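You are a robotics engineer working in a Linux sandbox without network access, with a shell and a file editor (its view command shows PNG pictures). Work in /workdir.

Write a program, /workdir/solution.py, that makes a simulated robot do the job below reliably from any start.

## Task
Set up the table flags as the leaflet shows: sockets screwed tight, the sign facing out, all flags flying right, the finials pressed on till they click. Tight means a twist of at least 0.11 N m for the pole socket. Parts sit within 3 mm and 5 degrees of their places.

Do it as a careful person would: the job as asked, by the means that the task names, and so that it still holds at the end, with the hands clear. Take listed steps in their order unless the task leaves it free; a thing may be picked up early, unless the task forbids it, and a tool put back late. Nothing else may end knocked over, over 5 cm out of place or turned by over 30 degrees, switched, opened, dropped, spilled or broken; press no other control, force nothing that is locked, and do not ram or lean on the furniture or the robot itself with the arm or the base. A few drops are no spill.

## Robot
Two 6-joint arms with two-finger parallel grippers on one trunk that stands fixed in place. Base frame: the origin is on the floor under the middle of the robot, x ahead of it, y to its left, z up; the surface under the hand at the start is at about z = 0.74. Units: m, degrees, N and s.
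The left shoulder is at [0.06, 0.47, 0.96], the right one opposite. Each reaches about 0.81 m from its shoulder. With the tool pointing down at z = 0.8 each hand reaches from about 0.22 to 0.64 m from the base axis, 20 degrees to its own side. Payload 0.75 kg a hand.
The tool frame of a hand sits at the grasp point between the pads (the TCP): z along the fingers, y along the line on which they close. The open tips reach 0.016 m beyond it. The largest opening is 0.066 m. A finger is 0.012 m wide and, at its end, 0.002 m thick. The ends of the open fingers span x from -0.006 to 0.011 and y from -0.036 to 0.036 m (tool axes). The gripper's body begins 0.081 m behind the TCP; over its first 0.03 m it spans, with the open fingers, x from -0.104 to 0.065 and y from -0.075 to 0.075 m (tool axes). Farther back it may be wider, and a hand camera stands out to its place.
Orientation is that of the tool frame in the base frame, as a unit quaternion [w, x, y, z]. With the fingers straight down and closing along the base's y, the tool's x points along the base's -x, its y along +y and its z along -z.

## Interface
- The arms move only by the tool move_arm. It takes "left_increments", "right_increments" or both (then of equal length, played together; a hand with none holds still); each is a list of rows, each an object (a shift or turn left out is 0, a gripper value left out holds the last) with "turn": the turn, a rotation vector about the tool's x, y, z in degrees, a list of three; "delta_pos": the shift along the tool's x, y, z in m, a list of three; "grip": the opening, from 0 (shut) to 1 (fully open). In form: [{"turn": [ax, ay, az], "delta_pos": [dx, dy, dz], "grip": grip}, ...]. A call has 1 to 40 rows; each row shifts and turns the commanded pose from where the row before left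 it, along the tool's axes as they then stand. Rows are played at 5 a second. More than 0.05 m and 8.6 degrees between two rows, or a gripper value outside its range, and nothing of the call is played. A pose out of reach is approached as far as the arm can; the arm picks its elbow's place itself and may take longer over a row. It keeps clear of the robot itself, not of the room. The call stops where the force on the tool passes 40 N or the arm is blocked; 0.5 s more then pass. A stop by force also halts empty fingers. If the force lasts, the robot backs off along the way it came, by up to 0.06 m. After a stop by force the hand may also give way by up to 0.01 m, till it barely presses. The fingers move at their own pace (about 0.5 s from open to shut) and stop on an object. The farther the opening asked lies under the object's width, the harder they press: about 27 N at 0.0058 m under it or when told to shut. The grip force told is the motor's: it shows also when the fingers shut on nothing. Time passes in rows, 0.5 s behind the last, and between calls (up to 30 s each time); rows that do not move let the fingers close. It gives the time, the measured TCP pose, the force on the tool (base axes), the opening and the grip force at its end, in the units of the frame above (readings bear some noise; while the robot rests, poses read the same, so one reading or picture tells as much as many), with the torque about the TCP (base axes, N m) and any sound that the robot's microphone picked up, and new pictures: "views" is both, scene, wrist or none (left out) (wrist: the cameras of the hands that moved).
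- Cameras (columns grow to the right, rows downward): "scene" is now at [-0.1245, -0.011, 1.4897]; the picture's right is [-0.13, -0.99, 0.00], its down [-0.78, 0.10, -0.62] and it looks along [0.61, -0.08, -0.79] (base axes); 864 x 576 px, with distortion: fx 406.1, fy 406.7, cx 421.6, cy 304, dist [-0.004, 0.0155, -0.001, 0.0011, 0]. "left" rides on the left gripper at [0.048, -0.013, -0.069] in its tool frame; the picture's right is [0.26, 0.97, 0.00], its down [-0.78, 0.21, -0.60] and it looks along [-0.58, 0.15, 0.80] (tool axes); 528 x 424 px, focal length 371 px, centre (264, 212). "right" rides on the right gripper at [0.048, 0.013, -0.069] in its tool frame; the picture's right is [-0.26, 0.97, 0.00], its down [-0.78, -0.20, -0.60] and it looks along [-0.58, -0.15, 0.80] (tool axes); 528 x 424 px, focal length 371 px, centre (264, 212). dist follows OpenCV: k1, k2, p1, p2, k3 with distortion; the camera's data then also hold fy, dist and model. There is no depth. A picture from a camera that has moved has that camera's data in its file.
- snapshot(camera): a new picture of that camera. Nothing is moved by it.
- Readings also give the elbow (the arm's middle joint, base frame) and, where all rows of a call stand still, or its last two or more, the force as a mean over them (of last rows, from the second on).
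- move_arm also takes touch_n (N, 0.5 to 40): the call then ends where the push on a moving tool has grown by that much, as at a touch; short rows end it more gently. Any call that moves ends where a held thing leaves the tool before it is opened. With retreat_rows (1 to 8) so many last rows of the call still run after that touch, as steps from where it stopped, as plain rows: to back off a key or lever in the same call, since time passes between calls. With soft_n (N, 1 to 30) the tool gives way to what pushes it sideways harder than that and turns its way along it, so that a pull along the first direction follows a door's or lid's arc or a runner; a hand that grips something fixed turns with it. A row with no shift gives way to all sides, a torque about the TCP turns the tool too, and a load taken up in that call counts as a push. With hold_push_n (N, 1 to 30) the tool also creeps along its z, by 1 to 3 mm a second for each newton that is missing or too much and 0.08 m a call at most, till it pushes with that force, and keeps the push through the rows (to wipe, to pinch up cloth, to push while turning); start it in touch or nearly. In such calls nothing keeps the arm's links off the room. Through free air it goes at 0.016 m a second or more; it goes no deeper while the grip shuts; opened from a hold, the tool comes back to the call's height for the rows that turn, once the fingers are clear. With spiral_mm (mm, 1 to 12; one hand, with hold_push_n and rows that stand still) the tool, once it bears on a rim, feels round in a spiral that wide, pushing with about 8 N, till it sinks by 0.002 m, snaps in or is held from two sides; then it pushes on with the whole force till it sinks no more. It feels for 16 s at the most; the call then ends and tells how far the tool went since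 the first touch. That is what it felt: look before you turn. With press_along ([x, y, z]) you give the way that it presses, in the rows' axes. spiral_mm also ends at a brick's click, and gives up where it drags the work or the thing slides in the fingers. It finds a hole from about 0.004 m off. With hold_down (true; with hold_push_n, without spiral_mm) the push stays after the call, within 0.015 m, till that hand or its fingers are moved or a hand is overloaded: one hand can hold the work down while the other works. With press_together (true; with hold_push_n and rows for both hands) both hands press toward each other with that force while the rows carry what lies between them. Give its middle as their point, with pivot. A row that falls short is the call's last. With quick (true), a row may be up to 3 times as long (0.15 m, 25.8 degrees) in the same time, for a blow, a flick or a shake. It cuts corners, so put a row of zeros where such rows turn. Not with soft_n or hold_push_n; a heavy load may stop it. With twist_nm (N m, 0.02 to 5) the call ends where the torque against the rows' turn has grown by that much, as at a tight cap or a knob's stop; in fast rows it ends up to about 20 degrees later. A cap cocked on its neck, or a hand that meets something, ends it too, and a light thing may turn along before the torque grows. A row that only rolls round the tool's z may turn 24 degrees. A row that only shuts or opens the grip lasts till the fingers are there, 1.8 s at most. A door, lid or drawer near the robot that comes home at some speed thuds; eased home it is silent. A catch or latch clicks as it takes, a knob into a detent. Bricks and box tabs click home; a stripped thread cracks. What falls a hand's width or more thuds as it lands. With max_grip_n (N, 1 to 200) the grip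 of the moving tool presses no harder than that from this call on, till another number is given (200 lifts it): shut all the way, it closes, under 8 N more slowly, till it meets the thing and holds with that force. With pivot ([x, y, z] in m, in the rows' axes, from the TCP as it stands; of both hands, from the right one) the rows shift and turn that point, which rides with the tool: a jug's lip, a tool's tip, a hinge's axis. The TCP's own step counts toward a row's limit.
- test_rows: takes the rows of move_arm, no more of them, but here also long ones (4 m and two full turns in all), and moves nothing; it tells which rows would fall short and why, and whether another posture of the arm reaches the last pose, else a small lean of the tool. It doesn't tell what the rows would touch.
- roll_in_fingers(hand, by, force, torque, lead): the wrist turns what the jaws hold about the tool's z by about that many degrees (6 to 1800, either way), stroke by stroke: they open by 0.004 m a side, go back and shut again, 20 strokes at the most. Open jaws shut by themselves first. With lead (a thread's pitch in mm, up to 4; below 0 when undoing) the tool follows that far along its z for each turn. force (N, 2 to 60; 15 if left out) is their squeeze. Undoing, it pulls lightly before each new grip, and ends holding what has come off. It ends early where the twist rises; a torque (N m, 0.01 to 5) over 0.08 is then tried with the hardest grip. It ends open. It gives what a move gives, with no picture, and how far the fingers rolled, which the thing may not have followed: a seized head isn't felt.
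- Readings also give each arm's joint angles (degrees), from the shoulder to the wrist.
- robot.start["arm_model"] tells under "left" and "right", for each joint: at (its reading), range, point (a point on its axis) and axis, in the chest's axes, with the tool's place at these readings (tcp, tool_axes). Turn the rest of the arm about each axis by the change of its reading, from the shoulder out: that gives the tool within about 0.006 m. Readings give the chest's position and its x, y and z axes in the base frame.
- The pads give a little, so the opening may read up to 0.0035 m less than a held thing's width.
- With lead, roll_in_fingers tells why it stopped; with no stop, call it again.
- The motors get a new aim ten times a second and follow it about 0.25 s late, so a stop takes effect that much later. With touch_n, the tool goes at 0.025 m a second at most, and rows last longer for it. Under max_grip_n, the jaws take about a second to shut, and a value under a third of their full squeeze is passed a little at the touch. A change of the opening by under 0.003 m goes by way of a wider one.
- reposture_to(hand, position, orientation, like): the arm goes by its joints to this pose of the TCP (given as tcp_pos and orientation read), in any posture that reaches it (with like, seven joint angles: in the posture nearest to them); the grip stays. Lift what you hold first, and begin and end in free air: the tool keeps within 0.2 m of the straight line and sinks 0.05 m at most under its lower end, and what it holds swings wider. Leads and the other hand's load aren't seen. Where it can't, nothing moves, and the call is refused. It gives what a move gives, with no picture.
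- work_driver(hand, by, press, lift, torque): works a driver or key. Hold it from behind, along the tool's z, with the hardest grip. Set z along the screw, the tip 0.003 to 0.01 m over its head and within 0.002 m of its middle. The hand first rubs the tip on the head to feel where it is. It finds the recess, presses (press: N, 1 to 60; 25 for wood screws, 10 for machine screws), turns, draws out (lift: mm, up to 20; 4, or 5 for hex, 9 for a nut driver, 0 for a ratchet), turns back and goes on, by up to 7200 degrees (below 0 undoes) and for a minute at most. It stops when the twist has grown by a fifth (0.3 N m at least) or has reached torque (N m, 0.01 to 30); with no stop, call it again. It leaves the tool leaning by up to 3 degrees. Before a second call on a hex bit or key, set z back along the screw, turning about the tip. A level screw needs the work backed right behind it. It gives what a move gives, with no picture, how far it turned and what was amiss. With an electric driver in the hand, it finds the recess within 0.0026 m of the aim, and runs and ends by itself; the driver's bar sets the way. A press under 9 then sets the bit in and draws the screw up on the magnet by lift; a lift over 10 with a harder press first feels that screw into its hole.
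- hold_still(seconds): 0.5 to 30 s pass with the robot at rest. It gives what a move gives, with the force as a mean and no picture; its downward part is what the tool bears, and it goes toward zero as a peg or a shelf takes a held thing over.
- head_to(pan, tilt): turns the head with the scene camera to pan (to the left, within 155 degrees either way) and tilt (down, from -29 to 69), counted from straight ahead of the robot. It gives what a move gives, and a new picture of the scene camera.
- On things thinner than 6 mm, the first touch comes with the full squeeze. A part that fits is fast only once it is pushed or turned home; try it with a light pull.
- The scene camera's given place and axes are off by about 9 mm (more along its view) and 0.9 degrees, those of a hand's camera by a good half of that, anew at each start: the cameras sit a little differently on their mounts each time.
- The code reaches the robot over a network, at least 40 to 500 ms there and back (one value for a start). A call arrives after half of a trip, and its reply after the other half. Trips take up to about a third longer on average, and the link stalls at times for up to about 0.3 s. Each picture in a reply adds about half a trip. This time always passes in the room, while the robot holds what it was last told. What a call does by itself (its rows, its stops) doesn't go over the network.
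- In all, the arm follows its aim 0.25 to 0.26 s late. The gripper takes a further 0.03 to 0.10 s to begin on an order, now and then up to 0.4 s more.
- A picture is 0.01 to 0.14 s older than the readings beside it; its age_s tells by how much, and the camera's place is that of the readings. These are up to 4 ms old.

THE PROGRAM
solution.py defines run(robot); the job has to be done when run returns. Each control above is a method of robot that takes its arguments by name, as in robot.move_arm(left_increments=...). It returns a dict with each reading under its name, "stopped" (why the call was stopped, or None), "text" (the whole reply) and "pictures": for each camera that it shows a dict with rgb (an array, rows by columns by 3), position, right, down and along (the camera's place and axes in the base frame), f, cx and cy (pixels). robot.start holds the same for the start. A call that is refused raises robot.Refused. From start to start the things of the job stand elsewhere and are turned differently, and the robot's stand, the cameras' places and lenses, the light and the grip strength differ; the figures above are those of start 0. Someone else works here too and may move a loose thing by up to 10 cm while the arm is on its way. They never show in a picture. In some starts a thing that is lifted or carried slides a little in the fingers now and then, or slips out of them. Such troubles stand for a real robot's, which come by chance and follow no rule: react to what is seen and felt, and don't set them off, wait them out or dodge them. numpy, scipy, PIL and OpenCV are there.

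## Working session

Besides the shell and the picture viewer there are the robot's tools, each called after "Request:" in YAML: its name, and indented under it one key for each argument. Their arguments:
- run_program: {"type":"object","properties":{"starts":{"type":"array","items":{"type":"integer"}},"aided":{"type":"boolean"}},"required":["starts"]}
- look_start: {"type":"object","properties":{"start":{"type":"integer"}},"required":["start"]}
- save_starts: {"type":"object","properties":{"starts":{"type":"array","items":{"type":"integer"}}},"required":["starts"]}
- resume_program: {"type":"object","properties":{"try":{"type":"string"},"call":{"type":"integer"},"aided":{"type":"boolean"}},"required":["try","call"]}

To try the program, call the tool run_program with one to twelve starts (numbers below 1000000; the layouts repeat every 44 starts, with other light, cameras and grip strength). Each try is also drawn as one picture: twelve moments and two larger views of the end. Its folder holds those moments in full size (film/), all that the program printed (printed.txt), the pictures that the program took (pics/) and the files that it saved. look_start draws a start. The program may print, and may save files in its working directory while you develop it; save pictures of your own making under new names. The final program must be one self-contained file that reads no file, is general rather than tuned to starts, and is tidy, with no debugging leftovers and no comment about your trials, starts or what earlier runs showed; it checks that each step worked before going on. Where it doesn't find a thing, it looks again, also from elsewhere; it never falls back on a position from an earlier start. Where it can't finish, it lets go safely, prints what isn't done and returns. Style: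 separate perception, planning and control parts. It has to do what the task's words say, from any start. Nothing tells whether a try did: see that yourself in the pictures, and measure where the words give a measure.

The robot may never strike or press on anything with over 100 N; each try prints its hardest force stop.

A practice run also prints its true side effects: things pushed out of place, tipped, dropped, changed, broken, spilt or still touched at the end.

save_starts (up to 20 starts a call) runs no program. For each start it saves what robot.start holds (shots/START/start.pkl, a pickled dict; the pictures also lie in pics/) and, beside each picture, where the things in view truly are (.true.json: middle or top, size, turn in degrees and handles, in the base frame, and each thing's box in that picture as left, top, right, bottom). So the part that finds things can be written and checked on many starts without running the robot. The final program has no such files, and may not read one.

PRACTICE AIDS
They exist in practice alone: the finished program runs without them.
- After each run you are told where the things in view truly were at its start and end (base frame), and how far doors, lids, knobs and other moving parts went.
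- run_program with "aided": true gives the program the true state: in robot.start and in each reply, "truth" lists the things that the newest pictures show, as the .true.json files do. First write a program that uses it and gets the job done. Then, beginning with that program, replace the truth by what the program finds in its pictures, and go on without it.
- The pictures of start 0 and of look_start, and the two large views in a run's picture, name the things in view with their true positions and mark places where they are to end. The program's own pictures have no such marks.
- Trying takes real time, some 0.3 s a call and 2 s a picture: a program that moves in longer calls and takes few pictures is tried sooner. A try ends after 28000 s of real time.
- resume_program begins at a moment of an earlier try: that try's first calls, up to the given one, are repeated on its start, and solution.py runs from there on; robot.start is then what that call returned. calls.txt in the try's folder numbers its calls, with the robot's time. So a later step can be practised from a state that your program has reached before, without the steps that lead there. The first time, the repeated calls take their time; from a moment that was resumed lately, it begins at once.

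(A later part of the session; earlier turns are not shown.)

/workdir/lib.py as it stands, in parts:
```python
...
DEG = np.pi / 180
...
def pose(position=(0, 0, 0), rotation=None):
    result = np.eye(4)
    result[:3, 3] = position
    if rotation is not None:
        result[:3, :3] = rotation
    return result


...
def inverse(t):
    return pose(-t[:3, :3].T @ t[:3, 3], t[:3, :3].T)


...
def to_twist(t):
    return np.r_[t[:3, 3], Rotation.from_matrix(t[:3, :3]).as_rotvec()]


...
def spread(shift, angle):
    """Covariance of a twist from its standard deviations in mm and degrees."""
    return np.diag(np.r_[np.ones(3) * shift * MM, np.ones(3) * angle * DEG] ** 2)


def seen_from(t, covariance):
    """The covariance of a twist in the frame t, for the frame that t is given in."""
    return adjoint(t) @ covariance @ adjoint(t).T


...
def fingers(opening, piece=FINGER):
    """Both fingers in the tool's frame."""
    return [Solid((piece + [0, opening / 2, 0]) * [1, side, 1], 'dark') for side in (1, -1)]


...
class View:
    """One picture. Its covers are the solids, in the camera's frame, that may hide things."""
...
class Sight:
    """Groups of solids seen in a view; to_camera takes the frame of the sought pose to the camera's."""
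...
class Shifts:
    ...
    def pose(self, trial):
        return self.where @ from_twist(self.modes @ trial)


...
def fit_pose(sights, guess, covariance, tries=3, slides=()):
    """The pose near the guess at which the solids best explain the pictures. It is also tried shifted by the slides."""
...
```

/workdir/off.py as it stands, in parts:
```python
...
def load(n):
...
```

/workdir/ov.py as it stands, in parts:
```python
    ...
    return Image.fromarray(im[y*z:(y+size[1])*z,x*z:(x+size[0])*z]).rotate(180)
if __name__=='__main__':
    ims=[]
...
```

View /workdir/v/a.png

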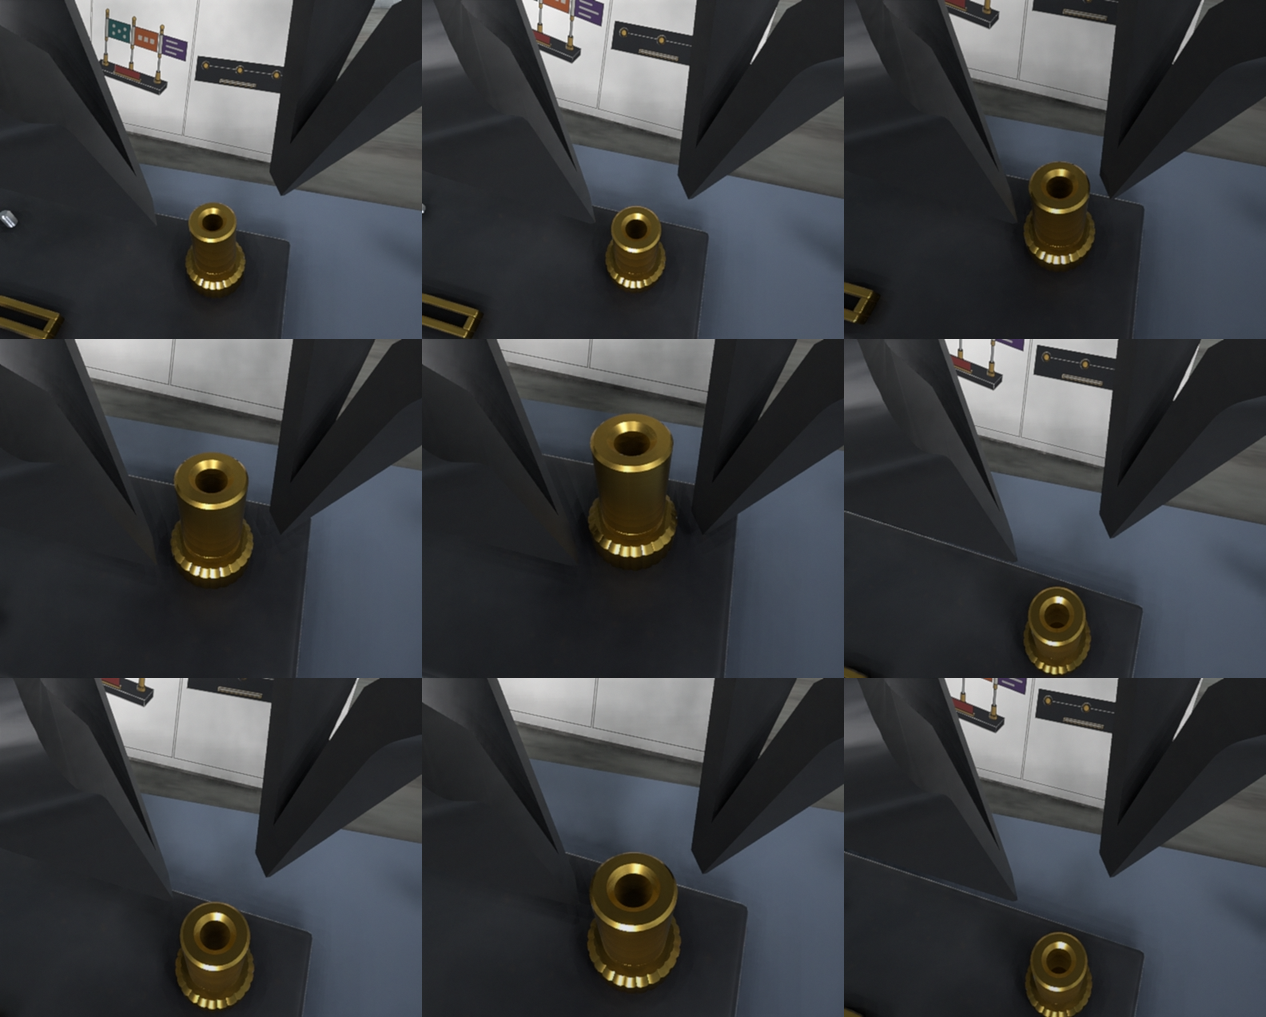

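```bash
cd /workdir && cat dev/p1_kit.py && sed -n 1,140p dev/p3_planning.py
```

```text
# ======================================================================================
# The shapes of the kit and of the hand
# ======================================================================================

class Solid:
    """A convex piece, and how it stands out against what is round it in a picture."""

    def __init__(self, points, tone='any', origin=None):
        self.points, self.tone, self.origin = np.asarray(points, float), tone, origin

    @cached_property
    def planes(self):
        if self.origin:
            return self.origin[0].planes @ inverse(self.origin[1])
        return np.unique(ConvexHull(self.points, qhull_options='QJ').equations.round(4), axis=0)

    def at(self, where):
        return Solid(carry(where, self.points), self.tone, (self, where))


def block(xs, ys, zs, tone='any', bevel=0.0):
    """A box between the given bounds, all in mm."""
    corners = np.array(list(product(xs, ys, zs)), float)
    if bevel:
        inward = np.sign(corners.mean(0) - corners) * bevel
        corners = np.concatenate([corners + inward * (1 - axis) for axis in np.eye(3)])
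    return Solid(corners * MM, tone)


def lathe(profile, tone='any', x=0.0, y=0.0):
    """An upright round piece from its (radius, height) pairs, all in mm."""
    around = np.arange(32) * np.pi / 16
    rings = [np.c_[x + r * np.cos(around), y + r * np.sin(around), np.full(32, z)] for r, z in profile]
    return Solid(np.concatenate(rings) * MM, tone)


TABLE_Z, BOARD_Z, PLINTH_Z = 0.740, 0.749, 0.771
STUDS = [np.array([0.074, y, PLINTH_Z]) for y in (-0.125, 0.0, 0.125)]
SLOT = np.array([0.030, 0.0, PLINTH_Z])
CUPS = [np.array([0.100, y, BOARD_Z]) for y in (0.230, 0.292, 0.354)]

BOARD = [block((-160, 160), (-410, 410), (749, 749), 'board')]
PLINTH = [block((17.5, 102.5), (-160, 160), (749, 771), 'dark', bevel=2)]
SLOT_RIM = [block((24.8, 35.2), (-64, 64), (771, 778), 'brass')]
STUD = [lathe([(2.9, 0), (2.9, 9), (1.9, 10)], 'bright')]
WOODWORK = ([lathe([(9.4, 749), (9.4, 779)], 'wood', 100, y) for y in (230, 292, 354)]
            + [lathe([(3.4, 749), (3.4, 753.4)], 'wood', -85.5, y) for y in (230, 292, 354)])

SHAPES = {
    'socket': [lathe([(13.4, 0), (13.9, 0.5), (13.9, 10.1), (11.7, 11.8)], 'brass'),
               lathe([(9.2, 5), (9.2, 41.3), (8.5, 42)], 'brass')],
    'finial': [lathe([(7.1, 0), (7.1, 11.4), (5, 14)], 'brass'),
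               lathe([(8.3 * np.cos(a), 20.4 + 8.3 * np.sin(a)) for a in np.linspace(-1.5, 1.5, 15)], 'brass')],
    'pole': [lathe([(5, 80.5), (6.9, 83.5), (6.9, 97.2)], 'brass'),
             lathe([(3.1, 0), (4, 0.9), (4, 179.1), (3.1, 180)], 'pale')],
    'flag': [lathe([(7, 0), (7, 70)], 'pale'), block((-1, 1), (-112, -6.9), (0, 70), 'dyed')],
    'sign': [block((-2, 2), (-60, 60), (0, 34))],
}
SIGN_FACE = [block((-2, -1.9), (-59.7, 59.7), (0.5, 33.3), 'red')]
ROUND = ('socket', 'finial', 'pole')
SET_DOWN = ('socket', 'finial')
COLLAR, BALL, LIFT = 0.0972, 0.0204, 0.035
# A mast is a pole with its flag, whose loose sleeve hangs toward the cloth.
SHAPES['mast'] = ([solid.at(pose([0, -0.0007, 0])) for solid in SHAPES['flag']]
                  + [solid.at(pose(-COLLAR * UP)) for solid in SHAPES['pole']])
HEIGHT = {'socket': 0.042, 'finial': 0.0287, 'pole': 0.180, 'flag': 0.070, 'sign': 0.034, 'mast': 0.180 - COLLAR,
          'stud': 0.010, 'slot': 0.007}

FULL_OPENING = 0.066
FINGER = np.array([[9.4, 0, 14.9], [-0.6, 0, 14.9], [9.4, 1.77, 14.9], [-0.6, 1.77, 14.9], [22.8, 4.87, -35],
                   [-18.4, 4.87, -35], [19.3, 23.7, -35], [-8, 18, -35]]) * MM
KNUCKLE = block((-24, 28), (5, 30), (-62, -33)).points


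def fingers(opening, piece=FINGER):
    """Both fingers in the tool's frame."""
    return [Solid((piece + [0, opening / 2, 0]) * [1, side, 1], 'dark') for side in (1, -1)]


def beads(*rows):
    """Spheres that stand in for a shape in clearance checks; a row is (xs, ys, zs, radius) in mm."""
    return np.array([[*centre, row[3]] for row in rows for centre in product(*row[:3])], float) * MM


def carry_beads(where, spheres):
    return np.c_[carry(where, spheres[:, :3]), spheres[:, 3]]


BEADS = {
    'socket': beads(([-6, 6], [-6, 6], [6], 6.5), ([0], [0], [14, 21, 28, 34], 10)),
    'finial': beads(([0], [0], [6, 13, 20.4], 8.5)),
    'pole': beads(([0], [0], range(4, 180, 7), 4.5), ([0], [0], [85, 91], 7.5)),
    'flag': beads(([0], [0], range(7, 64, 8), 7.5), ([0], range(-109, -10, 12), range(3, 70, 16), 3)),
    'sign': beads(([0], range(-57, 58, 9), [3, 17, 31], 3)),
}
FINGER_BEADS = beads(([2, 7], [1], [12], 3), ([-2, 4, 10], [3.5], [2], 4), ([-6, 3, 12], [7], [-12], 6),
                     ([-9, 2, 13], [12], [-28], 9), ([-10, 14], [17], [-48], 14))
BODY_BEADS = beads(([0], range(-60, 61, 20), [-78], 21), ([-3], [0], [-110, -140, -170, -200], 32),
                   ([-50], [0], [-120], 20), ([-83], [0], [-118], 29), ([55], [-13, 13], [-77], 14),
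                   ([35], [0], [-85], 12))
# Table, board, plinth, slot, sign holder, the leaning leaflet (three steps), things beside the board, wall shelf.
FURNITURE = np.array([[(-200, -1200, 0), (800, 1200, 740)], [(-160, -410, 0), (160, 410, 749)],
                      [(17.5, -160, 0), (102.5, 160, 771)], [(25, -64, 0), (35, 64, 778)],
                      [(-93, -122, 0), (-77, -38, 758)], [(175, -310, 0), (800, 310, 780)],
                      [(210, -320, 0), (800, 320, 830)], [(250, -330, 0), (800, 330, 1010)],
                      [(150, -1200, 0), (800, -450, 1100)], [(230, -1200, 1250), (800, 1200, 2000)]]) * MM
FIXED_BEADS = beads(([100], [230, 292, 354], [757, 770], 11), ([74], [-125, 0, 125], [777], 4),
                    ([-85.5], [230, 292, 354], [750], 4))


@dataclass(eq=False)
class Part:
    """A part of the kit. Its pose has the origin at its foot and z along its axis; lifted by rise, it is free."""
    kind: str
    pose: np.ndarray
    colour: str = 'brass'
    fitted: bool = False
    rise: float = LIFT

    @property
    def foot(self):
        return self.pose[:3, 3]

    @property
    def axis(self):
        return self.pose[:3, 2]

    @property
    def top(self):
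        return self.foot + HEIGHT[self.kind] * self.axis

    @property
    def upright(self):
        return self.axis[2] > 0.9

    def solids(self):
        return [solid.at(self.pose) for solid in SHAPES[self.kind]]

    def beads(self):
        return carry_beads(self.pose, BEADS[self.kind])


# ======================================================================================
# Planning
# ======================================================================================

# ---- the arms ----

JOINT_LOW = np.array([-170, -95, 20, -165, -100, -168]) * DEG
JOINT_HIGH = np.array([170, 67, 165, 165, 120, 168]) * DEG
JOINT_SAG = np.array([0, 1.08, 0.51, 0.45, 0.4, 0]) * DEG
JOINT_SLACK = np.array([0.26, 0, 0, 0.06, 0.06, 0.3]) * DEG
JOINT_LOADED_SLACK = np.array([0, 0.70, 0.39, 0, 0, 0]) * DEG
JOINT_STIFFNESS = np.array([50, 265, 227, 10, 37, 10.0])
ROBOT_DECK = np.array([(-1, -1, 0), (0.19, 1, 0.835)])
UPPER_ARM, FOREARM, HAND_LENGTH = np.array([0.0596, 0, 0.3]), 0.3, 0.1997


def grip_axes(heading, lean):
    """Tool axes for fingers that close level and lean from straight down toward the heading."""
    return turn_z(heading) @ turn_y(-lean) @ np.diag([-1.0, 1.0, -1.0])


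class Linkage:
    """The nominal kinematics of one arm in the robot's base frame."""

    def __init__(self, side):
        self.sign = -1 if side == 'left' else 1
        self.shoulder = np.array([0.06, -0.47 * self.sign, 0.96])

    def chain(self, q):
        """The tool's pose, a point on each joint's axis, and these axes."""
        waist = turn_z(self.sign * q[0])
        fore = waist @ turn_y(q[1] + q[2])
        rolled = fore @ turn_z(self.sign * q[3])
        tool = rolled @ turn_y(q[4]) @ turn_z(self.sign * q[5])
        elbow = self.shoulder + waist @ turn_y(q[1]) @ UPPER_ARM
        wrist = elbow + FOREARM * fore[:, 2]
        points = np.array([self.shoulder, self.shoulder, elbow, wrist, wrist, wrist])
        axes = np.array([self.sign * UP, waist[:, 1], waist[:, 1], self.sign * fore[:, 2], rolled[:, 1],
                         self.sign * tool[:, 2]])
        return pose(wrist + HAND_LENGTH * tool[:, 2], tool), points, axes

    def tool(self, q):
        return self.chain(q)[0]

    def jacobian(self, q, point=(0, 0, 0)):
        """The shift of a point on the tool and the tool's turn, in base axes, for each joint's turn."""
        tool, points, axes = self.chain(q)
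        return np.r_[np.cross(axes, carry(tool, point) - points).T, axes.T]

    def levers(self, q):
        """Roughly, how hard the arm's weight turns each joint."""
        tool, points, axes = self.chain(q)
        middle = points[3] + 0.1 * tool[:3, 2]
        return (np.cross(middle - points, -UP) * axes).sum(1) / [1, 0.5, 0.3, 0.1, 0.1, 1]

    def joints(self, tool):
        """Joint angles for a tool pose, or None where the wrist is out of reach."""
        wrist = tool[:3, 3] - HAND_LENGTH * tool[:3, 2] - self.shoulder
        upper, crook = np.linalg.norm(UPPER_ARM), np.arctan2(UPPER_ARM[0], UPPER_ARM[2])
        cosine = (wrist @ wrist - upper ** 2 - FOREARM ** 2) / (2 * upper * FOREARM)
        if abs(cosine) > 1:
            return None
        bend, waist = np.arccos(cosine), np.arctan2(wrist[1], wrist[0])
        rise = (np.arctan2(np.hypot(wrist[0], wrist[1]), wrist[2])
                - np.arctan2(FOREARM * np.sin(bend), upper + FOREARM * cosine))
        rest = (turn_z(waist) @ turn_y(rise + bend)).T @ tool[:3, :3]
        return np.array([self.sign * waist, rise - crook, bend + crook, self.sign * np.arctan2(rest[1, 2], rest[0, 2]),
                         np.arccos(np.clip(rest[2, 2], -1, 1)), self.sign * np.arctan2(rest[2, 1], -rest[2, 0])])


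class Calibration:
    """Learns from the hand's pictures where the tool truly is for given joint readings.

    A Kalman filter over the base's place, the joints' zeros, their sag and play, and a
    remainder that holds only near the posture of the last picture.
    """
    BASE, ZERO, SAG, PLAY, REST = (slice(k, k + 6) for k in range(0, 30, 6))
    REST_SPREAD = spread(1.0, 0.35)
    PICTURE_SPREAD = spread(0.35, 0.15)

    def __init__(self, linkage, base):
        self.linkage, self.base = linkage, base
        self.state = np.zeros(30)
        deviations = np.r_[[0.010] * 3, [0.006, 0.006, 0.012], np.array([1.2, 1.2, 1.5, 2.5, 2.5, 2.5]) * DEG,
                           np.array([0, 0.5, 0.5, 0.5, 0.5, 0]) * DEG, np.array([0.1, 0.1, 0.1, 0.3, 0.3, 0.3]) * DEG]
        self.covariance = np.diag(np.r_[deviations ** 2, np.diag(self.REST_SPREAD)])
        self.anchor = np.zeros(6)

    def _nearness(self, q):
        return np.exp(-0.5 * np.sum(((q - self.anchor) / ([0.3] * 3 + [0.7] * 3)) ** 2))

    def _bend(self, state, q, drift):
        return state[self.ZERO] + state[self.SAG] * self.linkage.levers(q) + state[self.PLAY] * drift

    def true_tool(self, q, drift, state=None):
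        state = self.state if state is None else state
        return (from_twist(state[self.BASE]) @ self.base @ self.linkage.tool(q + self._bend(state, q, drift))
                @ from_twist(state[self.REST] * self._nearness(q)))

    def joints(self, tool, drift=0.0):
        """The joint readings at which the tool truly has this pose, or None."""
        goal = inverse(from_twist(self.state[self.BASE]) @ self.base) @ tool
        q = self.linkage.joints(goal)
        for _ in range(2):
            if q is None:
                return None
            true = self.linkage.joints(goal @ from_twist(-self.state[self.REST] * self._nearness(q)))
            q = None if true is None else true - self._bend(self.state, q, drift)
        return q

    def predict(self, q, drift):
        """Moves the remainder to this posture; gives the tool's pose and its covariance."""
        fade = np.ones(30)
        fade[self.REST] = self._nearness(q)
        self.state *= fade
        self.covariance *= np.outer(fade, fade)
        self.covariance[self.REST, self.REST] += (1 - fade[-1] ** 2) * self.REST_SPREAD
        self.anchor = q
        tool = self.true_tool(q, drift)
        self.effect = np.array([to_twist(inverse(tool) @ self.true_tool(q, drift, self.state + 1e-5 * axis))
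                                for axis in np.eye(30)]).T / 1e-5
        return tool, self.effect @ self.covariance @ self.effect.T + self.PICTURE_SPREAD

    def loosen(self):
        """Allows for the plinth having crept, since all places are reckoned from it."""
        self.covariance[self.BASE, self.BASE] += spread(np.array([2.0, 2.0, 0]), np.array([0, 0, 0.5]))

    def correct(self, error, before, after):
        """Takes in that a picture moved the predicted pose by error and shrank its covariance."""
        gain = self.covariance @ self.effect.T @ np.linalg.inv(before)
        self.state += gain @ error
        self.covariance -= gain @ (before - after) @ gain.T


# ---- free postures and ways ----

def between(start, goal, count):
    """Poses on the straight way from start to goal, without the start."""
```

```bash
cd /workdir && cat off.py && cat dev/p2_perception.py
```

```text
from lib import *
import pickle, json
np.set_printoptions(precision=3, suppress=True, linewidth=200)
NAMES = {'pole socket': 'socket', 'ball finial': 'finial', 'flag pole': 'pole', 'welcome sign': 'sign', 'teal flag': 'flag', 'orange flag': 'flag', 'purple flag': 'flag'}
class FR: pass
def load(n):
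    r = FR(); r.start = pickle.load(open(f'/workdir/shots/{n}/start.pkl','rb'))
    T = json.load(open(f'/workdir/shots/{n}/pics/000_scene.true.json'))['things']
    B = np.array([t for t in T if t['name'] == 'flag board'][0]['centre']) * [1, 1, 0]
    parts = []
    for t in T:
        k = NAMES.get(t['name'])
        if k:
            p = np.array(t['centre']) - B; p[2] = t['foot_top_z'][0]
            if k == 'flag': p[1] = -0.265
            parts.append(Part(k, pose(p), t['name'].split()[0]))
    L, R = (Hand(r, s, pose(-B), parts) for s in ('left', 'right'))
    L.other, R.other = R, L
    return r, B, parts, L, R, T
def heading(h, p):
    d = p - carry(h.calibration.base, h.linkage.shoulder); return np.arctan2(d[1], d[0])
import lib as _lib
def ck(path):
    class U(pickle.Unpickler):
        def persistent_load(self, n): return None if n in ('ROBOT','REPLY') else getattr(_lib, n)
    calls, B, k, job = U(open('/workdir/runs/' + path, 'rb')).load()
    return job, B
def plays(run):
    f=open(f'/workdir/runs/{run}/plays.pkl','rb'); out=[]
    while True:
        try: out.append(pickle.load(f))
        except EOFError: return out


# ======================================================================================
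# Perception
# ======================================================================================

# ---- fitting shapes to the edges in a picture ----

EDGE_BIAS = 0.3


def yellowness(colour):
    return (colour[..., 0] + colour[..., 1] - 2 * colour[..., 2]) / (colour.sum(-1) + 30)


def lightness(colour):
    return np.log(colour.sum(-1) + 30)


def saturation(colour):
    return np.ptp(colour, axis=-1) / (colour.max(-1) + 20)


# A tone is stronger in a piece than round it; a shade only tells what the piece itself looks like.
TONES = {
    'brass': lambda colour: 2 * yellowness(colour),
    'red': lambda colour: 2 * (colour[..., 0] - colour[..., 1]) / (colour.sum(-1) + 30),
    'wood': lambda colour: 4 * yellowness(colour),
    'board': lambda colour: -6 * yellowness(colour),
    'bright': lightness,
    'dark': lambda colour: -lightness(colour),
}
SHADES = {
    'any': lambda colour: 1.0,
    'pale': lambda colour: (0.42 - saturation(colour)) / 0.15,
    'dyed': lambda colour: (saturation(colour) - 0.10) / 0.12,
}


def contrast(tone, inside, outside):
    """From 0 to 1: how much two colours look like a piece of this tone and its surround."""
    if tone in TONES:
        return np.clip((TONES[tone](inside) - TONES[tone](outside)) / 0.35, 0, 1)
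    return np.clip(np.linalg.norm(inside - outside, axis=-1) / 35, 0, 1) * np.clip(SHADES[tone](inside), 0, 1)


class View:
    """One picture. Its covers are the solids, in the camera's frame, that may hide things."""

    def __init__(self, picture):
        self.rgb = np.asarray(picture['rgb'])
        self.focal = np.array([picture['f'], picture.get('fy', picture['f'])])
        self.centre = np.array([picture['cx'], picture['cy']]) - 0.5
        if np.any(picture.get('dist', 0)):
            lens = np.array([[self.focal[0], 0, self.centre[0]], [0, self.focal[1], self.centre[1]], [0, 0, 1]])
            self.rgb = cv2.undistort(self.rgb, lens, np.asarray(picture['dist'], float))
        self.smooth = cv2.GaussianBlur(self.rgb.astype(np.float32), (0, 0), 0.7)
        self.size = np.array(self.rgb.shape[1::-1])
        u, _, v = np.linalg.svd(np.c_[picture['right'], picture['down'], picture['along']])
        self.told = pose(picture['position'], u @ v)
        self.pose = self.told
        self.covers = []

    def behind(self, solids):
        """The same picture with these solids among its covers."""
        view = copy(self)
        view.covers = self.covers + [solid.at(inverse(self.pose)) for solid in solids]
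        return view

    def pixels(self, points):
        return points[..., :2] / points[..., 2:] * self.focal + self.centre

    def colours(self, pixels):
        pixels = pixels.astype(np.float32)
        return cv2.remap(self.smooth, pixels[..., 0], pixels[..., 1], cv2.INTER_LINEAR,
                         borderMode=cv2.BORDER_REPLICATE)

    def on_level(self, pixels, z):
        """Where the rays through the pixels meet the level plane at height z."""
        flat = (np.asarray(pixels) - self.centre) / self.focal
        rays = np.concatenate([flat, np.ones(flat.shape[:-1] + (1,))], -1) @ self.pose[:3, :3].T
        return self.pose[:3, 3] + rays * ((z - self.pose[2, 3]) / np.minimum(rays[..., 2:], -1e-6))

    def hull(self, points, near=0.012):
        """The corners of a convex piece's silhouette, in the camera's frame."""
        front = points[:, 2] > near
        if not front.any():
            return points[:0]
        if not front.all():
            a, b = points[front][:, None], points[~front][None]
            cut = a + (b - a) * (a[..., 2:] - near) / (a[..., 2:] - b[..., 2:])
            points = np.concatenate([points[front], cut.reshape(-1, 3)])
        return points[cv2.convexHull(self.pixels(points).astype(np.float32), returnPoints=False)[:, 0]]

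    @staticmethod
    def hidden(points, covers, margin):
        result = np.zeros(len(points), bool)
        for cover in covers:
            slope = points @ cover.planes[:, :3].T
            crossing = (margin - cover.planes[:, 3]) / np.where(slope == 0, 1e-12, slope)
            enter = np.where(slope < 0, crossing, 0).max(1, initial=0)
            result |= enter < np.where(slope >= 0, crossing, 1).min(1, initial=1)
        return result

    def outline(self, solids, to_camera, step=3.0):
        """Visible points along the silhouettes: (tone, points, outward normals) for each. Like tones merge."""
        hulls = [self.hull(carry(to_camera, solid.points)) for solid in solids]
        rims = []
        for corners in hulls:
            pixels = self.pixels(corners)
            sides = np.roll(pixels, -1, 0) - pixels
            lengths = np.linalg.norm(sides, axis=1) + 1e-9
            rims.append((pixels, np.c_[sides[:, 1], -sides[:, 0]] / lengths[:, None], lengths))
        result = []
        for k, (corners, (_, normals, lengths)) in enumerate(zip(hulls, rims)):
            if len(corners) < 3:
                continue
            ends = np.r_[0, np.cumsum(lengths)]
            along = np.arange(step / 2, ends[-1], step)
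            side = np.searchsorted(ends, along) - 1
            a, b = corners[side], np.roll(corners, -1, 0)[side]
            share = ((along - ends[side]) / lengths[side])[:, None]
            points = a + (b - a) * share * a[:, 2:] / (share * a[:, 2:] + (1 - share) * b[:, 2:])
            pixels = self.pixels(points)
            keep = ((pixels > 4) & (pixels < self.size - 5)).all(1) & (points[:, 2] > 0.02)
            points, pixels, normals = points[keep], pixels[keep], normals[side[keep]]
            unlike = [solid.at(to_camera) for solid in solids if solid.tone != solids[k].tone]
            keep = ~(self.hidden(points, self.covers, 0.0008) | self.hidden(points, unlike, -0.0003))
            for j, (others, outward, _) in enumerate(rims):
                if j != k and len(others) >= 3 and solids[j].tone == solids[k].tone:
                    keep &= ((pixels + normals) @ outward.T - (others * outward).sum(1)).max(1) > 0
            if keep.any():
                result.append((solids[k].tone, points[keep], normals[keep]))
        return result

    def find_edges(self, tone, pixels, normals, reach):
        """For each outline point, the offset along its normal to the likeliest edge, and its weight."""
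        steps = np.arange(-reach - 2, reach + 2.01, 0.5)
        line = pixels[:, None] + steps[:, None] * normals[:, None]
        aside = np.c_[-normals[:, 1], normals[:, 0]][:, None]
        colour = sum(self.colours(line + k * aside) for k in (-1, 0, 1)) / 3
        slope = np.linalg.norm(colour[:, 5:-3] - colour[:, 3:-5], axis=-1)
        peak = np.zeros(slope.shape, bool)
        peak[:, 1:-1] = (slope[:, 1:-1] >= slope[:, :-2]) & (slope[:, 1:-1] > slope[:, 2:])
        weight = peak * contrast(tone, colour[:, :-8], colour[:, 8:]) * slope / (slope + 6)
        steps = steps[4:-4]
        best = np.clip((weight * np.exp(-0.8 * (steps / reach) ** 2)).argmax(1), 1, len(steps) - 2)
        row = np.arange(len(pixels))
        before, at, after = (slope[row, best + k] for k in (-1, 0, 1))
        fine = np.clip(0.5 * (before - after) / (before - 2 * at + after - 1e-9), -1, 1)
        return steps[best] + 0.5 * fine, weight[row, best]

    def motion(self, points):
        """Pixel shift of each point for a twist in the camera's frame: n x 2 x 6."""
        rows = np.zeros((len(points), 2, 3))
        rows[:, 0, 0], rows[:, 1, 1] = self.focal
        rows[:, :, 2] = -self.focal * points[:, :2] / points[:, 2:]
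        rows /= points[:, 2, None, None]
        return np.concatenate([rows, np.cross(points[:, None], rows)], -1)


@dataclass
class Fit:
    """A fitted pose, its covariance in its own frame, and the share of the outline that edges bear out."""
    pose: np.ndarray
    covariance: np.ndarray
    support: float = 0.0
    points: int = 0
    score: float = -np.inf

    @property
    def good(self):
        return self.support > 0.35 and self.points >= 12


@dataclass
class Sight:
    """Groups of solids seen in a view; to_camera takes the frame of the sought pose to the camera's."""
    view: View
    groups: list
    to_camera: np.ndarray

    def outlines(self, where, step=3.0):
        return [piece for solids in self.groups for piece in self.view.outline(solids, self.to_camera @ where, step)]


def sight_of(view, kind, guess, to_camera):
    """What is best to be seen of a part: the sign's white rim is often lost against the leaflet."""
    if kind != 'sign':
        return Sight(view, [SHAPES[kind]], to_camera)
    from_front = inverse(to_camera @ guess)[0, 3] < -0.05
    return Sight(view.behind(SLOT_RIM), [SIGN_FACE if from_front else SHAPES[kind]], to_camera)


def emphasis(count):
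    """Long outlines must not outvote short ones, since their errors are not independent."""
    return min(1.0, np.sqrt(50 / count))


class Shifts:
    """Rates small changes of a pose quickly, by shifting its outline over the picture.

    A change is counted in standard deviations along modes, from the one that shows least to the one that shows most.
    """

    def __init__(self, sight, where, covariance, step):
        self.view, self.where, self.pieces = sight.view, where, sight.outlines(where, step)
        self.step, self.modes, self.across = step, np.linalg.cholesky(covariance), np.zeros((1, 6))
        if self.pieces:
            points, normals = (np.concatenate([piece[k] for piece in self.pieces]) for k in (1, 2))
            shift = self.view.motion(points) @ adjoint(sight.to_camera @ where) @ self.modes
            across = np.einsum('ni,nij->nj', normals, shift)
            axes = np.linalg.eigh(across.T @ across)[1]
            self.shift, self.across, self.modes = shift @ axes, across @ axes, self.modes @ axes

    def rate(self, trials, width):
        score, first = np.zeros(len(trials)), 0
        for tone, part, outward in self.pieces:
            pick = np.unique(np.linspace(0, len(part) - 1, int(240 / self.step)).astype(int))
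            moved = self.view.pixels(part[pick]) + np.einsum('nij,kj->kni', self.shift[first + pick], trials)
            inside, outside = (self.view.colours(moved + side * width * outward[pick]) for side in (-1, 1))
            count = len(part) * self.step / 3
            score += contrast(tone, inside, outside).mean(1) * count * emphasis(count)
            first += len(part)
        return score

    def pose(self, trial):
        return self.where @ from_twist(self.modes @ trial)


def likely_poses(sight, guess, covariance, count):
    """Coarse search: shifts the outline over the picture as far as the covariance allows."""
    shifts = Shifts(sight, guess, covariance, step=6.0)
    size = np.sqrt(np.mean(shifts.across ** 2, axis=0))
    axes = [np.linspace(-3, 3, 2 * min(int(s * 1.2), most) + 1) if s > 0.85 and most else [0.0]
            for s, most in zip(size, (0, 0, 1, 3, 14, 16))]
    trials = np.array(list(product(*axes)))
    trials = trials[np.linalg.norm(trials, axis=1) < 3.6]
    score, found = shifts.rate(trials, 2.5) - 0.6 * (trials ** 2).sum(1), []
    while len(found) < count and np.isfinite(score).any():
        best = trials[score.argmax()]
        found.append(shifts.pose(best))
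        score[(((trials - best) * size) ** 2).sum(1) < 25] = -np.inf
    return found


def other_poses(sight, where, covariance):
    """Where else the outline fits well, along each mode; a few short edges are easily matched wrongly."""
    shifts, found = Shifts(sight, where, covariance, step=3.0), []
    for mode, size in zip(np.eye(6), np.percentile(np.abs(shifts.across), 97, axis=0)):
        pixels = np.arange(-25, 25.1, 0.7)
        pixels = pixels[(np.abs(pixels) < 4.5 * size) & (np.abs(pixels) > 1.8)]
        if len(pixels):
            trials = np.r_[0, pixels / size][:, None] * mode
            score = shifts.rate(trials, 1.5)
            peaks = [k for k in range(2, len(score) - 1) if score[k - 1] < score[k] >= score[k + 1]]
            found += [(score[k] / (score[0] + 1), shifts.pose(trials[k])) for k in peaks]
    return [where for share, where in sorted(found, key=lambda entry: -entry[0])[:4] if share > 0.75]


def refine(sights, start, guess, covariance, reaches=(7, 5, 3.5, 2.5, 2.5)):
    """Pulls the outlines onto the pictures' edges. A seventh unknown is how far blur swells an outline."""
    prior, where = block_diag(np.linalg.inv(covariance), 1 / EDGE_BIAS ** 2), start
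    for reach in reaches:
        rows, offsets, weights, shares = [], [], [], []
        for sight in sights:
            to_camera = adjoint(sight.to_camera @ where)
            for tone, points, normals in sight.outlines(where):
                offset, weight = sight.view.find_edges(tone, sight.view.pixels(points), normals, reach)
                motion = np.einsum('ni,nij->nj', normals, sight.view.motion(points)) @ to_camera
                rows.append(np.c_[motion, np.ones(len(points))])
                offsets.append(offset)
                weights.append(weight)
                shares.append(np.full(len(points), emphasis(len(points))))
        if not rows:
            return Fit(guess, covariance)
        rows, offsets, weights, shares = map(np.concatenate, (rows, offsets, weights, shares))
        away, step = np.r_[to_twist(inverse(guess) @ where), 0], np.zeros(7)
        for _ in range(4):
            left = offsets - rows @ step
            trust = weights * shares / (1 + (left / (0.3 * reach)) ** 2) ** 2 / (0.35 * reach) ** 2
            information = rows.T @ (rows * trust[:, None]) + prior
            step = np.linalg.solve(information, rows.T @ (trust * offsets) - prior @ away)
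        where = where @ from_twist(step[:6])
    agree = np.minimum(weights / 0.35, 1) * np.exp(-0.5 * (offsets - rows @ step) ** 2)
    score = agree @ shares - 0.5 * (away + step) @ prior @ (away + step)
    return Fit(where, np.linalg.inv(information)[:6, :6], agree @ shares / shares.sum(), len(agree), score)


def fit_pose(sights, guess, covariance, tries=3, slides=()):
    """The pose near the guess at which the solids best explain the pictures. It is also tried shifted by the slides."""
    def best(fits):
        return max(fits, key=lambda fit: fit.score)

    fit = best(refine(sights, start, guess, covariance) for start in likely_poses(sights[0], guess, covariance, tries))
    fit = best([fit] + [refine(sights, fit.pose @ pose(slide), guess, covariance) for slide in slides])
    for _ in range(2):
        others = other_poses(sights[0], fit.pose, covariance)
        last, fit = fit, best([fit] + [refine(sights, start, guess, covariance, (3.5, 2.5, 2.5)) for start in others])
        if fit.score < last.score + 2:
            break
    return fit
```

```bash
cd /workdir && cat > solution.py <<'EOF'
def run(robot):
    print(robot.start['text'])
    r = robot.snapshot(camera='right')
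    for t in r.get('truth', []):
        if t['name'] in ('flag plinth', 'pole socket'): print(t['name'], t['centre'], t['yaw'], t['tilt'])
    r = robot.snapshot(camera='scene')
    for t in r.get('truth', []):
        if t['name'] in ('flag plinth', 'pole socket'): print(t['name'], t['centre'], t['yaw'], t['tilt'])
EOF
```

```text
(no output)
```

Request:
resume_program:
  try: "037_start904"
  call: 170
  aided: true

```text
start 904: the program ran to its end; ended at 339 s after 2 calls; force stops 0; side effects: flag socket0 is still touched; picture: runs/038_start904/film.png
truly, at the start (base frame, m): flag pole middle [0.588, 0.18, 0.839], turned -90.0 degrees; teal flag middle [0.438, -0.367, 0.784], turned -90.0 degrees; flag pole middle [0.588, 0.242, 0.839], turned -90.0 degrees; orange flag middle [0.588, -0.368, 0.784], turned -90.0 degrees; flag pole middle [0.588, 0.304, 0.839], turned -90.0 degrees; purple flag middle [0.513, -0.368, 0.784], turned -90.0 degrees; welcome sign middle [0.403, -0.13, 0.766], turned -90.0 degrees; pole socket middle [0.499, 0.187, 0.77], turned -128.0 degrees; ball finial middle [0.411, 0.138, 0.763], turned 59.0 degrees; pole socket middle [0.481, 0.234, 0.77], turned -177.0 degrees; ball finial middle [0.305, 0.241, 0.754], turned -47.0 degrees; pole socket middle [0.442, 0.306, 0.77], turned -86.0 degrees; ball finial middle [0.365, 0.404, 0.754], turned 64.0 degrees; flag board middle [0.488, -0.05, 0.759], turned -90.0 degrees; flag plinth middle [0.548, -0.05, 0.765], turned -90.0 degrees
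truly, at the end (base frame, m): flag pole middle [0.588, 0.18, 0.839], turned -90.0 degrees; teal flag middle [0.438, -0.367, 0.784], turned -90.0 degrees; flag pole middle [0.588, 0.242, 0.839], turned -90.0 degrees; orange flag middle [0.588, -0.368, 0.784], turned -90.0 degrees; flag pole middle [0.588, 0.304, 0.839], turned -90.0 degrees; purple flag middle [0.513, -0.367, 0.784], turned -90.0 degrees; welcome sign middle [0.403, -0.13, 0.766], turned -90.0 degrees; pole socket middle [0.559, -0.176, 0.792], turned -139.0 degrees; ball finial middle [0.411, 0.138, 0.763], turned 59.0 degrees; pole socket middle [0.481, 0.234, 0.77], turned -177.0 degrees; ball finial middle [0.305, 0.241, 0.754], turned -47.0 degrees; pole socket middle [0.442, 0.306, 0.77], turned -86.0 degrees; ball finial middle [0.365, 0.404, 0.754], turned 64.0 degrees; flag plinth middle [0.547, -0.051, 0.765], turned -91.0 degrees; flag board middle [0.488, -0.05, 0.759], turned -90.0 degrees; flag leaflet middle [0.788, -0.021, 0.873], turned -96.0 degrees
time_s: 337.8
left_tcp_pos: [0.299, 0.403, 1.0841]
left_orientation: [-0.016, 0.125, 0.992, -0.01]
left_ft_force: [-0.3, -1.0, 0.4]
left_mean force: [0.08, 0.33, 0.0]
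left_ft_torque: [-0.02, 0.0, 0.02]
left_opening: 0.0656
left_finger_force: 0.1
left_joint angles: [14.5, -19.7, 0.0, 105.6, 1.4, 95.8, 0.2]
left_elbow: [0.02, 0.4787, 1.2638]
right_tcp_pos: [0.5618, -0.174, 0.7869]
right_orientation: [-0.015, -0.438, 0.898, -0.014]
right_ft_force: [-12.5, -6.6, -0.5]
right_mean force: [-5.02, -2.63, -0.61]
right_ft_torque: [0.1, -0.24, -0.16]
right_opening: 0.0265
right_finger_force: 32.9
right_joint angles: [31.0, 63.2, 0.0, 37.5, -1.5, 81.3, -20.8]
right_elbow: [0.3096, -0.3197, 1.0428]
right joints allow a turn about the tool's z of: [190.0, -150.0]
chest position: [0.0002, 0.0003, 0.96]
chest axes: [[1.0, 0.0, -0.0001], [0.0, 1.0, 0.0], [0.0001, 0.0, 1.0]]
head pan, tilt: [0.1, 52.0]
pole socket [0.559, -0.176, 0.792] -139.0 0
pole socket [0.481, 0.234, 0.77] -177.0 0
pole socket [0.442, 0.306, 0.77] -86.0 0
flag plinth [0.547, -0.051, 0.765] -91.0 0
pole socket [0.559, -0.176, 0.792] -139.0 0
pole socket [0.481, 0.234, 0.77] -177.0 0
pole socket [0.442, 0.306, 0.77] -86.0 0
flag plinth [0.547, -0.051, 0.765] -91.0 0
```

```bash
cd /workdir && ls runs/038_start904/pics && grep -n "^PAD" dev/*.py && sed -n '/^# ---- grasps/,/^# ---- where to look/p' dev/p3z_grasps.py dev/p3_planning.py && sed -n '/^# ---- how to turn a socket/,/^# ---- how to carry/p' dev/p3z_grasps.py
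```

```text
207_right.json
207_right.png
208_scene.json
208_scene.png
dev/p3z_grasps.py:5:PAD = np.array([0.003, 0.0, 0.006])
# ---- grasps ----

PAD = np.array([0.003, 0.0, 0.006])
STAND_OFF = 0.045
WIDTH = {'socket': 0.0184, 'finial': 0.0166, 'pole': 0.008, 'flag': 0.014, 'sign': 0.004}
OPENING = {'socket': 0.040, 'finial': 0.036, 'pole': 0.030, 'flag': 0.034, 'sign': 0.024}


@dataclass(eq=False)
class Grasp:
    """A way to hold a part: the part's pose in the tool's frame, and how much it is disliked."""
    in_hand: np.ndarray
    cost: float


def grasp(height, lean, cost=0.0, heading=0, aside=0, short=0, shallow=0):
    """The pads meet at this height on the part, or short of it; in mm and degrees, and in the part's axes."""
    axes = grip_axes(heading * DEG, lean * DEG)
    spot = np.array([0, aside, height]) - turn_z(heading * DEG)[:, 0] * short - axes[:, 2] * shallow
    return Grasp(inverse(pose(spot * MM - axes @ PAD, axes)), cost)


FITTING_GRASPS = {
    'socket': ([grasp(29, lean, (lean / 50) ** 2) for lean in range(0, 71, 10)]
               + [grasp(29, lean, 0.5 + (lean / 50) ** 2, shallow=4) for lean in (50, 60, 70)]),
    'finial': ([grasp(20.4, lean, ((lean - 35) / 40) ** 2) for lean in range(10, 91, 10)]
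               + [grasp(20.4, lean, 0.5 + ((lean - 35) / 40) ** 2, shallow=4.5) for lean in range(40, 91, 10)]),
    'pole': [grasp(52, lean, ((lean - 50) / 30) ** 2) for lean in (50, 60, 70)],
    'flag': ([grasp(23, lean, ((lean - 50) / 40) ** 2 + (off / 45) ** 4, -90 + off, short=abs(off) / 13)
              for lean in (40, 50, 60, 70) for off in (-30, -15, 0, 15, 30, 40)]
             + [grasp(height, lean, cost + (off / 15) ** 2, 90 + off) for off in (-10, 0)
                for height, lean, cost in ((60, 10, 0.5), (60, 20, 0.5), (60, 30, 0.5), (62, 39, 1.5))]),
    'sign': [grasp(24, lean, (lean / 50) ** 2 + (aside / 50) ** 2, 90 * side, -aside * side)
             for lean in (0, 15, 30, 45) for side in (1, -1) for aside in (0, 20, 40)],
}
ODD_LEANS = (-110, -90, -70, -50, -40, -30, -20, 80, 100)
PASSING_GRASPS = {
    'socket': FITTING_GRASPS['socket'] + [grasp(29, lean, 1 + abs(lean) / 70, shallow=4) for lean in ODD_LEANS],
    'finial': FITTING_GRASPS['finial'] + [grasp(20.4, lean, 1 + abs(lean) / 70, shallow=4.5)
                                          for lean in ODD_LEANS + (-140, -125, 115, 130, 145)],
    'pole': ([grasp(height, lean, ((lean - 50) / 40) ** 2) for height in (130, 155) for lean in (30, 45, 60, 75, 90)]
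             + [grasp(height, lean, 3.0, shallow=6.5) for height in (52, 115) for lean in (60, 75, 90, 105)]),
    'flag': [grasp(58, lean, 0.0, 90, -80) for lean in (0, 15, 30, 45)],
    'sign': FITTING_GRASPS['sign'],
}


def on_cloth(kind, in_hand):
    return kind == 'flag' and carry(inverse(in_hand), PAD)[1] < -0.03


def held_flat(kind, in_hand):
    return kind == 'sign' or on_cloth(kind, in_hand)


def centred(kind, in_hand):
    """The nearest pose in the hand that the two flat pads allow."""
    normal, axis, spot = in_hand[:3, 0], in_hand[:3, 2], carry(inverse(in_hand), PAD)
    if held_flat(kind, in_hand):
        swing, spot = turn_between(normal, [0, np.sign(normal[1]), 0]), spot * [0, 1, 1]
    elif kind == 'finial':
        swing, spot = np.eye(3), BALL * UP
    else:
        swing, spot = turn_between(axis, unit(axis * [1, 0, 1])), spot * UP
    return pose(carry(in_hand, spot) * [1, 0, 1], swing @ in_hand[:3, :3]) @ pose(-spot)


def tool_poses(kind, where, in_hand):
    """The tool's poses, with the fingers closing level, that hold a part at this pose."""
    first = -yaw_of(where @ inverse(in_hand)) if where[2, 2] > 0.9 else 0.0
    spins = first + np.arange(0, 360, 10) * DEG if kind in ROUND else [0.0]
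    tools = [where @ pose(rotation=turn_z(angle)) @ inverse(in_hand) for angle in spins]
    return [tool for tool in tools if abs(tool[2, 1]) < 0.09 or kind not in ROUND]


def backed(tool, distance=STAND_OFF):
    return tool @ pose([0, 0, -distance])


def visit(space, kind, where, rise, in_hand, keep=0.0):
    """The easiest way to take or leave a part that goes up by rise: (cost, tool pose, raised tool pose).

    A flag turns on its pole, so high up it may fly another way.
    """
    def moved(tool, swing, height):
        return shifted(where, height * UP) @ pose(rotation=turn_z(swing * DEG)) @ inverse(where) @ tool

    swings = range(-45, 46, 15) if kind == 'flag' and rise > HEIGHT[kind] else [0]
    runs = ([tool, backed(tool), moved(tool, swing, rise)] + [moved(tool, swing, 0.0)] * bool(swing)
            for tool in tool_poses(kind, where, in_hand) for swing in swings)
    cost, run = space.easiest(runs, lambda run: gap(run[0], run[2])[1], keep)
    return (cost, run[0], run[2]) if run else (cost, None, None)


# ---- where to look from ----
# ---- how to turn a socket ----

@dataclass
class Arc:
    """The headings between which a hand can turn a socket, and the one that points away from its shoulder."""
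    merit: float = -np.inf
    hand: object = None
    lean: float = 0.0
    low: float = 0.0
    high: float = 0.0
    outward: float = 0.0


def neck_grasp(lean):
    return grasp(28, lean)


def base_grasp(lean):
    """The fingertips on a socket's base, with their lowest corner just clear of the plinth."""
    return grasp(2.4 + 3.9 * np.cos(lean * DEG) + 6.4 * np.sin(lean * DEG), lean, shallow=5)


def outward(hand, spot):
    """The heading from a hand's shoulder to a spot."""
    away = spot - carry(hand.calibration.base, hand.linkage.shoulder)
    return np.arctan2(away[1], away[0])


def widest_arc(hand, socket):
    """The lean and headings that give a hand the longest strokes on a socket."""
    space, best = hand.space(0.030, ignore=[socket, hand.other]), Arc()
    away = outward(hand, socket.foot)
    headings = away + np.arange(-100, 101, 5) * DEG

    def free(lean, heading):
        where = pose(socket.foot, turn_z(heading))
        neck, base = (where @ inverse(hold(lean).in_hand) for hold in (neck_grasp, base_grasp))
        return space.posture(base) is not None and space.easiest([[neck, backed(neck)]])[0] < 3 + space.whim

    for lean in range(0, 71, 10):
        for is_free, group in groupby(headings, key=partial(free, lean)):
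            run = list(group)
            if is_free and len(run) > 4:
                merit = run[-1] - run[0] - 0.7 * lean * DEG
                best = max(best, Arc(merit, hand, lean, run[0], run[-1], away), key=lambda arc: arc.merit)
    return best


# ---- how to carry a part ----
```

```bash
cd /workdir && cat > mfit.py <<'EOF'
from off import *
from PIL import Image
import glob, sys
def pic(path):
    j = json.load(open(path.replace('.png', '.json'))); j['rgb'] = np.array(Image.open(path).convert('RGB')); return j
NOM = {s: pose([0.048, k * 0.013, -0.069], (lambda M: (lambda u, _, v: u @ v)(*np.linalg.svd(M)))(np.c_[[-k * 0.26, 0.97, 0], [-0.78, -k * 0.205, -0.60], [-0.58, -k * 0.15, 0.80]])) for s, k in (('left', -1), ('right', 1))}
def pair(run, side):
    fs = sorted(glob.glob(f'runs/{run}/pics/*_{side}.png')); return [f for f in fs if not f.split('/')[-1].startswith('000')][:2]
if __name__ == '__main__':
    for run in sys.argv[1:]:
        for side in ('left', 'right'):
            fs = pair(run, side); m = NOM[side]; sights = []
            for f, o in zip(fs, (0.046, 0.066)):
                sights.insert(0, Sight(View(pic(f)), [[x] for x in fingers(o)], inverse(m)))
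            fit = fit_pose(sights, np.eye(4), seen_from(m, spread(np.array([3.5, 3.5, 6]), 0.35)), tries=6)
            d = to_twist(inverse(m) @ inverse(fit.pose) @ m)
            print(run, side, '%.2f' % fit.support, (d[:3] * 1000).round(1), (d[3:] / DEG).round(2), [f.split('/')[-1] for f in fs])
EOF
python3 mfit.py $(cd runs; ls -d 036_* 037_*)
```

```text
036_start441 left 0.77 [ 3.7  3.4 -4.2] [ 0.72 -0.31 -0.19] ['014_left.png', '016_left.png']
036_start441 right 0.72 [ 4.9  2.  -7.6] [ 0.61 -0.05  0.18] ['034_right.png', '036_right.png']
036_start457 left 0.78 [-1.2  6.6  8.8] [-0.07  0.38 -0.12] ['013_left.png', '015_left.png']
036_start457 right 0.71 [ 2.2 -0.2 -6.8] [-0.57  0.04 -0.28] ['032_right.png', '034_right.png']
036_start459 left 0.75 [-1.9 -0.5 -5.3] [ 0.92 -0.47 -0.11] ['013_left.png', '015_left.png']
036_start459 right 0.63 [  0.7  -4.9 -14.3] [ 0.29  0.12 -0.02] ['033_right.png', '035_right.png']
036_start460 left 0.79 [ 4.6 -2.2 -4.8] [-0.06  0.24 -0.21] ['013_left.png', '015_left.png']
036_start460 right 0.73 [ 4.8 -0.8 -4.7] [ 0.54  0.08 -0.02] ['032_right.png', '034_right.png']
036_start462 left 0.72 [ -0.8  -0.3 -10.4] [ 0.24 -0.01 -0.1 ] ['014_left.png', '016_left.png']
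036_start462 right 0.78 [-4.3  5.8  3.4] [ 0.48 -0.33  0.19] ['034_right.png', '036_right.png']
036_start465 left 0.74 [-4.4 -0.7 -6. ] [0.23 0.21 0.44] ['013_left.png', '015_left.png']
036_start465 right 0.71 [-1.5  4.9 -4. ] [0.59 0.04 0.15] ['033_right.png', '035_right.png']
036_start468 left 0.90 [-0.2 -1.6  4.2] [-0.27  0.26  0.31] ['013_left.png', '015_left.png']
036_start468 right 0.72 [  0.2  -2.6 -10.4] [ 0.18  0.41 -0.18] ['032_right.png', '034_right.png']
036_start470 left 0.81 [-2.6  5.5 -1.7] [-0.39  0.58  0.21] ['014_left.png', '017_left.png']
036_start470 right 0.78 [ 2.7 -1.7 -1.1] [0.34 0.1  0.64] ['034_right.png', '037_right.png']
036_start472 left 0.70 [ -2.    4.3 -14.1] [-0.16 -0.4   0.11] ['013_left.png', '015_left.png']
036_start472 right 0.87 [-5.3  1.6  7.4] [-0.05 -0.11  0.04] ['032_right.png', '034_right.png']
036_start474 left 0.80 [ 3.   1.9 -0.7] [ 0.51  0.43 -0.61] ['013_left.png', '015_left.png']
036_start474 right 0.73 [ 1.7  2.4 -6.1] [-0.22  0.32  0.08] ['033_right.png', '035_right.png']
036_start476 left 0.75 [ 2.   4.2 -9.3] [0.35 0.53 0.05] ['013_left.png', '015_left.png']
036_start476 right 0.67 [-2.1  0.2 -2.5] [ 0.41 -0.93 -0.3 ] ['033_right.png', '035_right.png']
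036_start479 left 0.90 [ 1.2 -1.6  5.2] [-0.11  0.2  -0.  ] ['013_left.png', '015_left.png']
036_start479 right 0.80 [-2.1  2.5  1.5] [ 0.42  0.22 -0.36] ['032_right.png', '034_right.png']
037_start880 left 0.78 [0.8 0.7 0.2] [-0.04  0.06 -0.42] ['013_left.png', '015_left.png']
037_start880 right 0.79 [2.8 5.5 4. ] [ 0.18 -0.    0.09] ['032_right.png', '034_right.png']
037_start883 left 0.77 [-0.7 -2.3 -6.8] [ 0.11 -0.03  0.53] ['013_left.png', '015_left.png']
037_start883 right 0.80 [ 0.  -1.5 -1.5] [ 0.15  0.45 -0.19] ['033_right.png', '035_right.png']
037_start885 left 0.75 [ 2.9  4.5 -7.8] [ 0.32  0.22 -0.3 ] ['013_left.png', '015_left.png']
037_start885 right 0.79 [ 4.6 -5.9 -5.4] [0.19 0.51 0.32] ['032_right.png', '034_right.png']
037_start887 left 0.69 [-5.1  3.9 -8.8] [-0.11 -0.27 -0.22] ['014_left.png', '016_left.png']
037_start887 right 0.79 [-0.6  2.2  3.5] [ 0.35  0.   -0.3 ] ['034_right.png', '036_right.png']
037_start889 left 0.79 [ 0.3 -0.   0.2] [-0.2   0.43 -0.1 ] ['013_left.png', '015_left.png']
037_start889 right 0.62 [ 3.4  1.7 -8.3] [ 0.77  0.48 -1.01] ['033_right.png', '035_right.png']
037_start891 left 0.77 [ 1.7  2.6 -2. ] [-0.05  0.29  0.16] ['013_left.png', '015_left.png']
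037_start891 right 0.84 [1.3 2.2 8.3] [-0.07 -0.42  0.02] ['032_right.png', '034_right.png']
037_start893 left 0.76 [-3.   0.8 -2.5] [-0.3   0.29 -0.07] ['013_left.png', '015_left.png']
037_start893 right 0.76 [-4.6  0.9 -1.3] [ 0.36 -0.63 -0.18] ['033_right.png', '035_right.png']
037_start895 left 0.92 [ 3.1 -3.   3.3] [ 0.39 -0.26 -0.07] ['014_left.png', '016_left.png']
037_start895 right 0.78 [ 0.  -2.9  4. ] [ 0.32 -0.11  0.41] ['034_right.png', '036_right.png']
037_start904 left 0.80 [1.5 3.9 1.2] [0.35 0.08 0.26] ['013_left.png', '015_left.png']
037_start904 right 0.87 [ 1.  -3.8 -0.8] [ 0.63 -0.41  0.15] ['033_right.png', '035_right.png']
037_start907 left 0.83 [2.8 1.5 2.9] [ 0.74 -0.14 -0.09] ['014_left.png', '017_left.png']
037_start907 right 0.87 [ 0.8 -1.   6. ] [-0.27  0.02 -0.35] ['034_right.png', '037_right.png']
037_start921 left 0.89 [ 0.4 -0.4  4.4] [0.61 0.08 0.52] ['014_left.png', '017_left.png']
037_start921 right 0.85 [-6.8  1.2  5.4] [ 0.25 -0.26 -0.32] ['034_right.png', '037_right.png']
037_start923 left 0.84 [0.  0.3 1.6] [ 0.22 -0.26 -0.92] ['013_left.png', '015_left.png']
037_start923 right 0.77 [ 1.7  1.6 -1.7] [ 0.37 -0.2   0.07] ['032_right.png', '034_right.png']
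```

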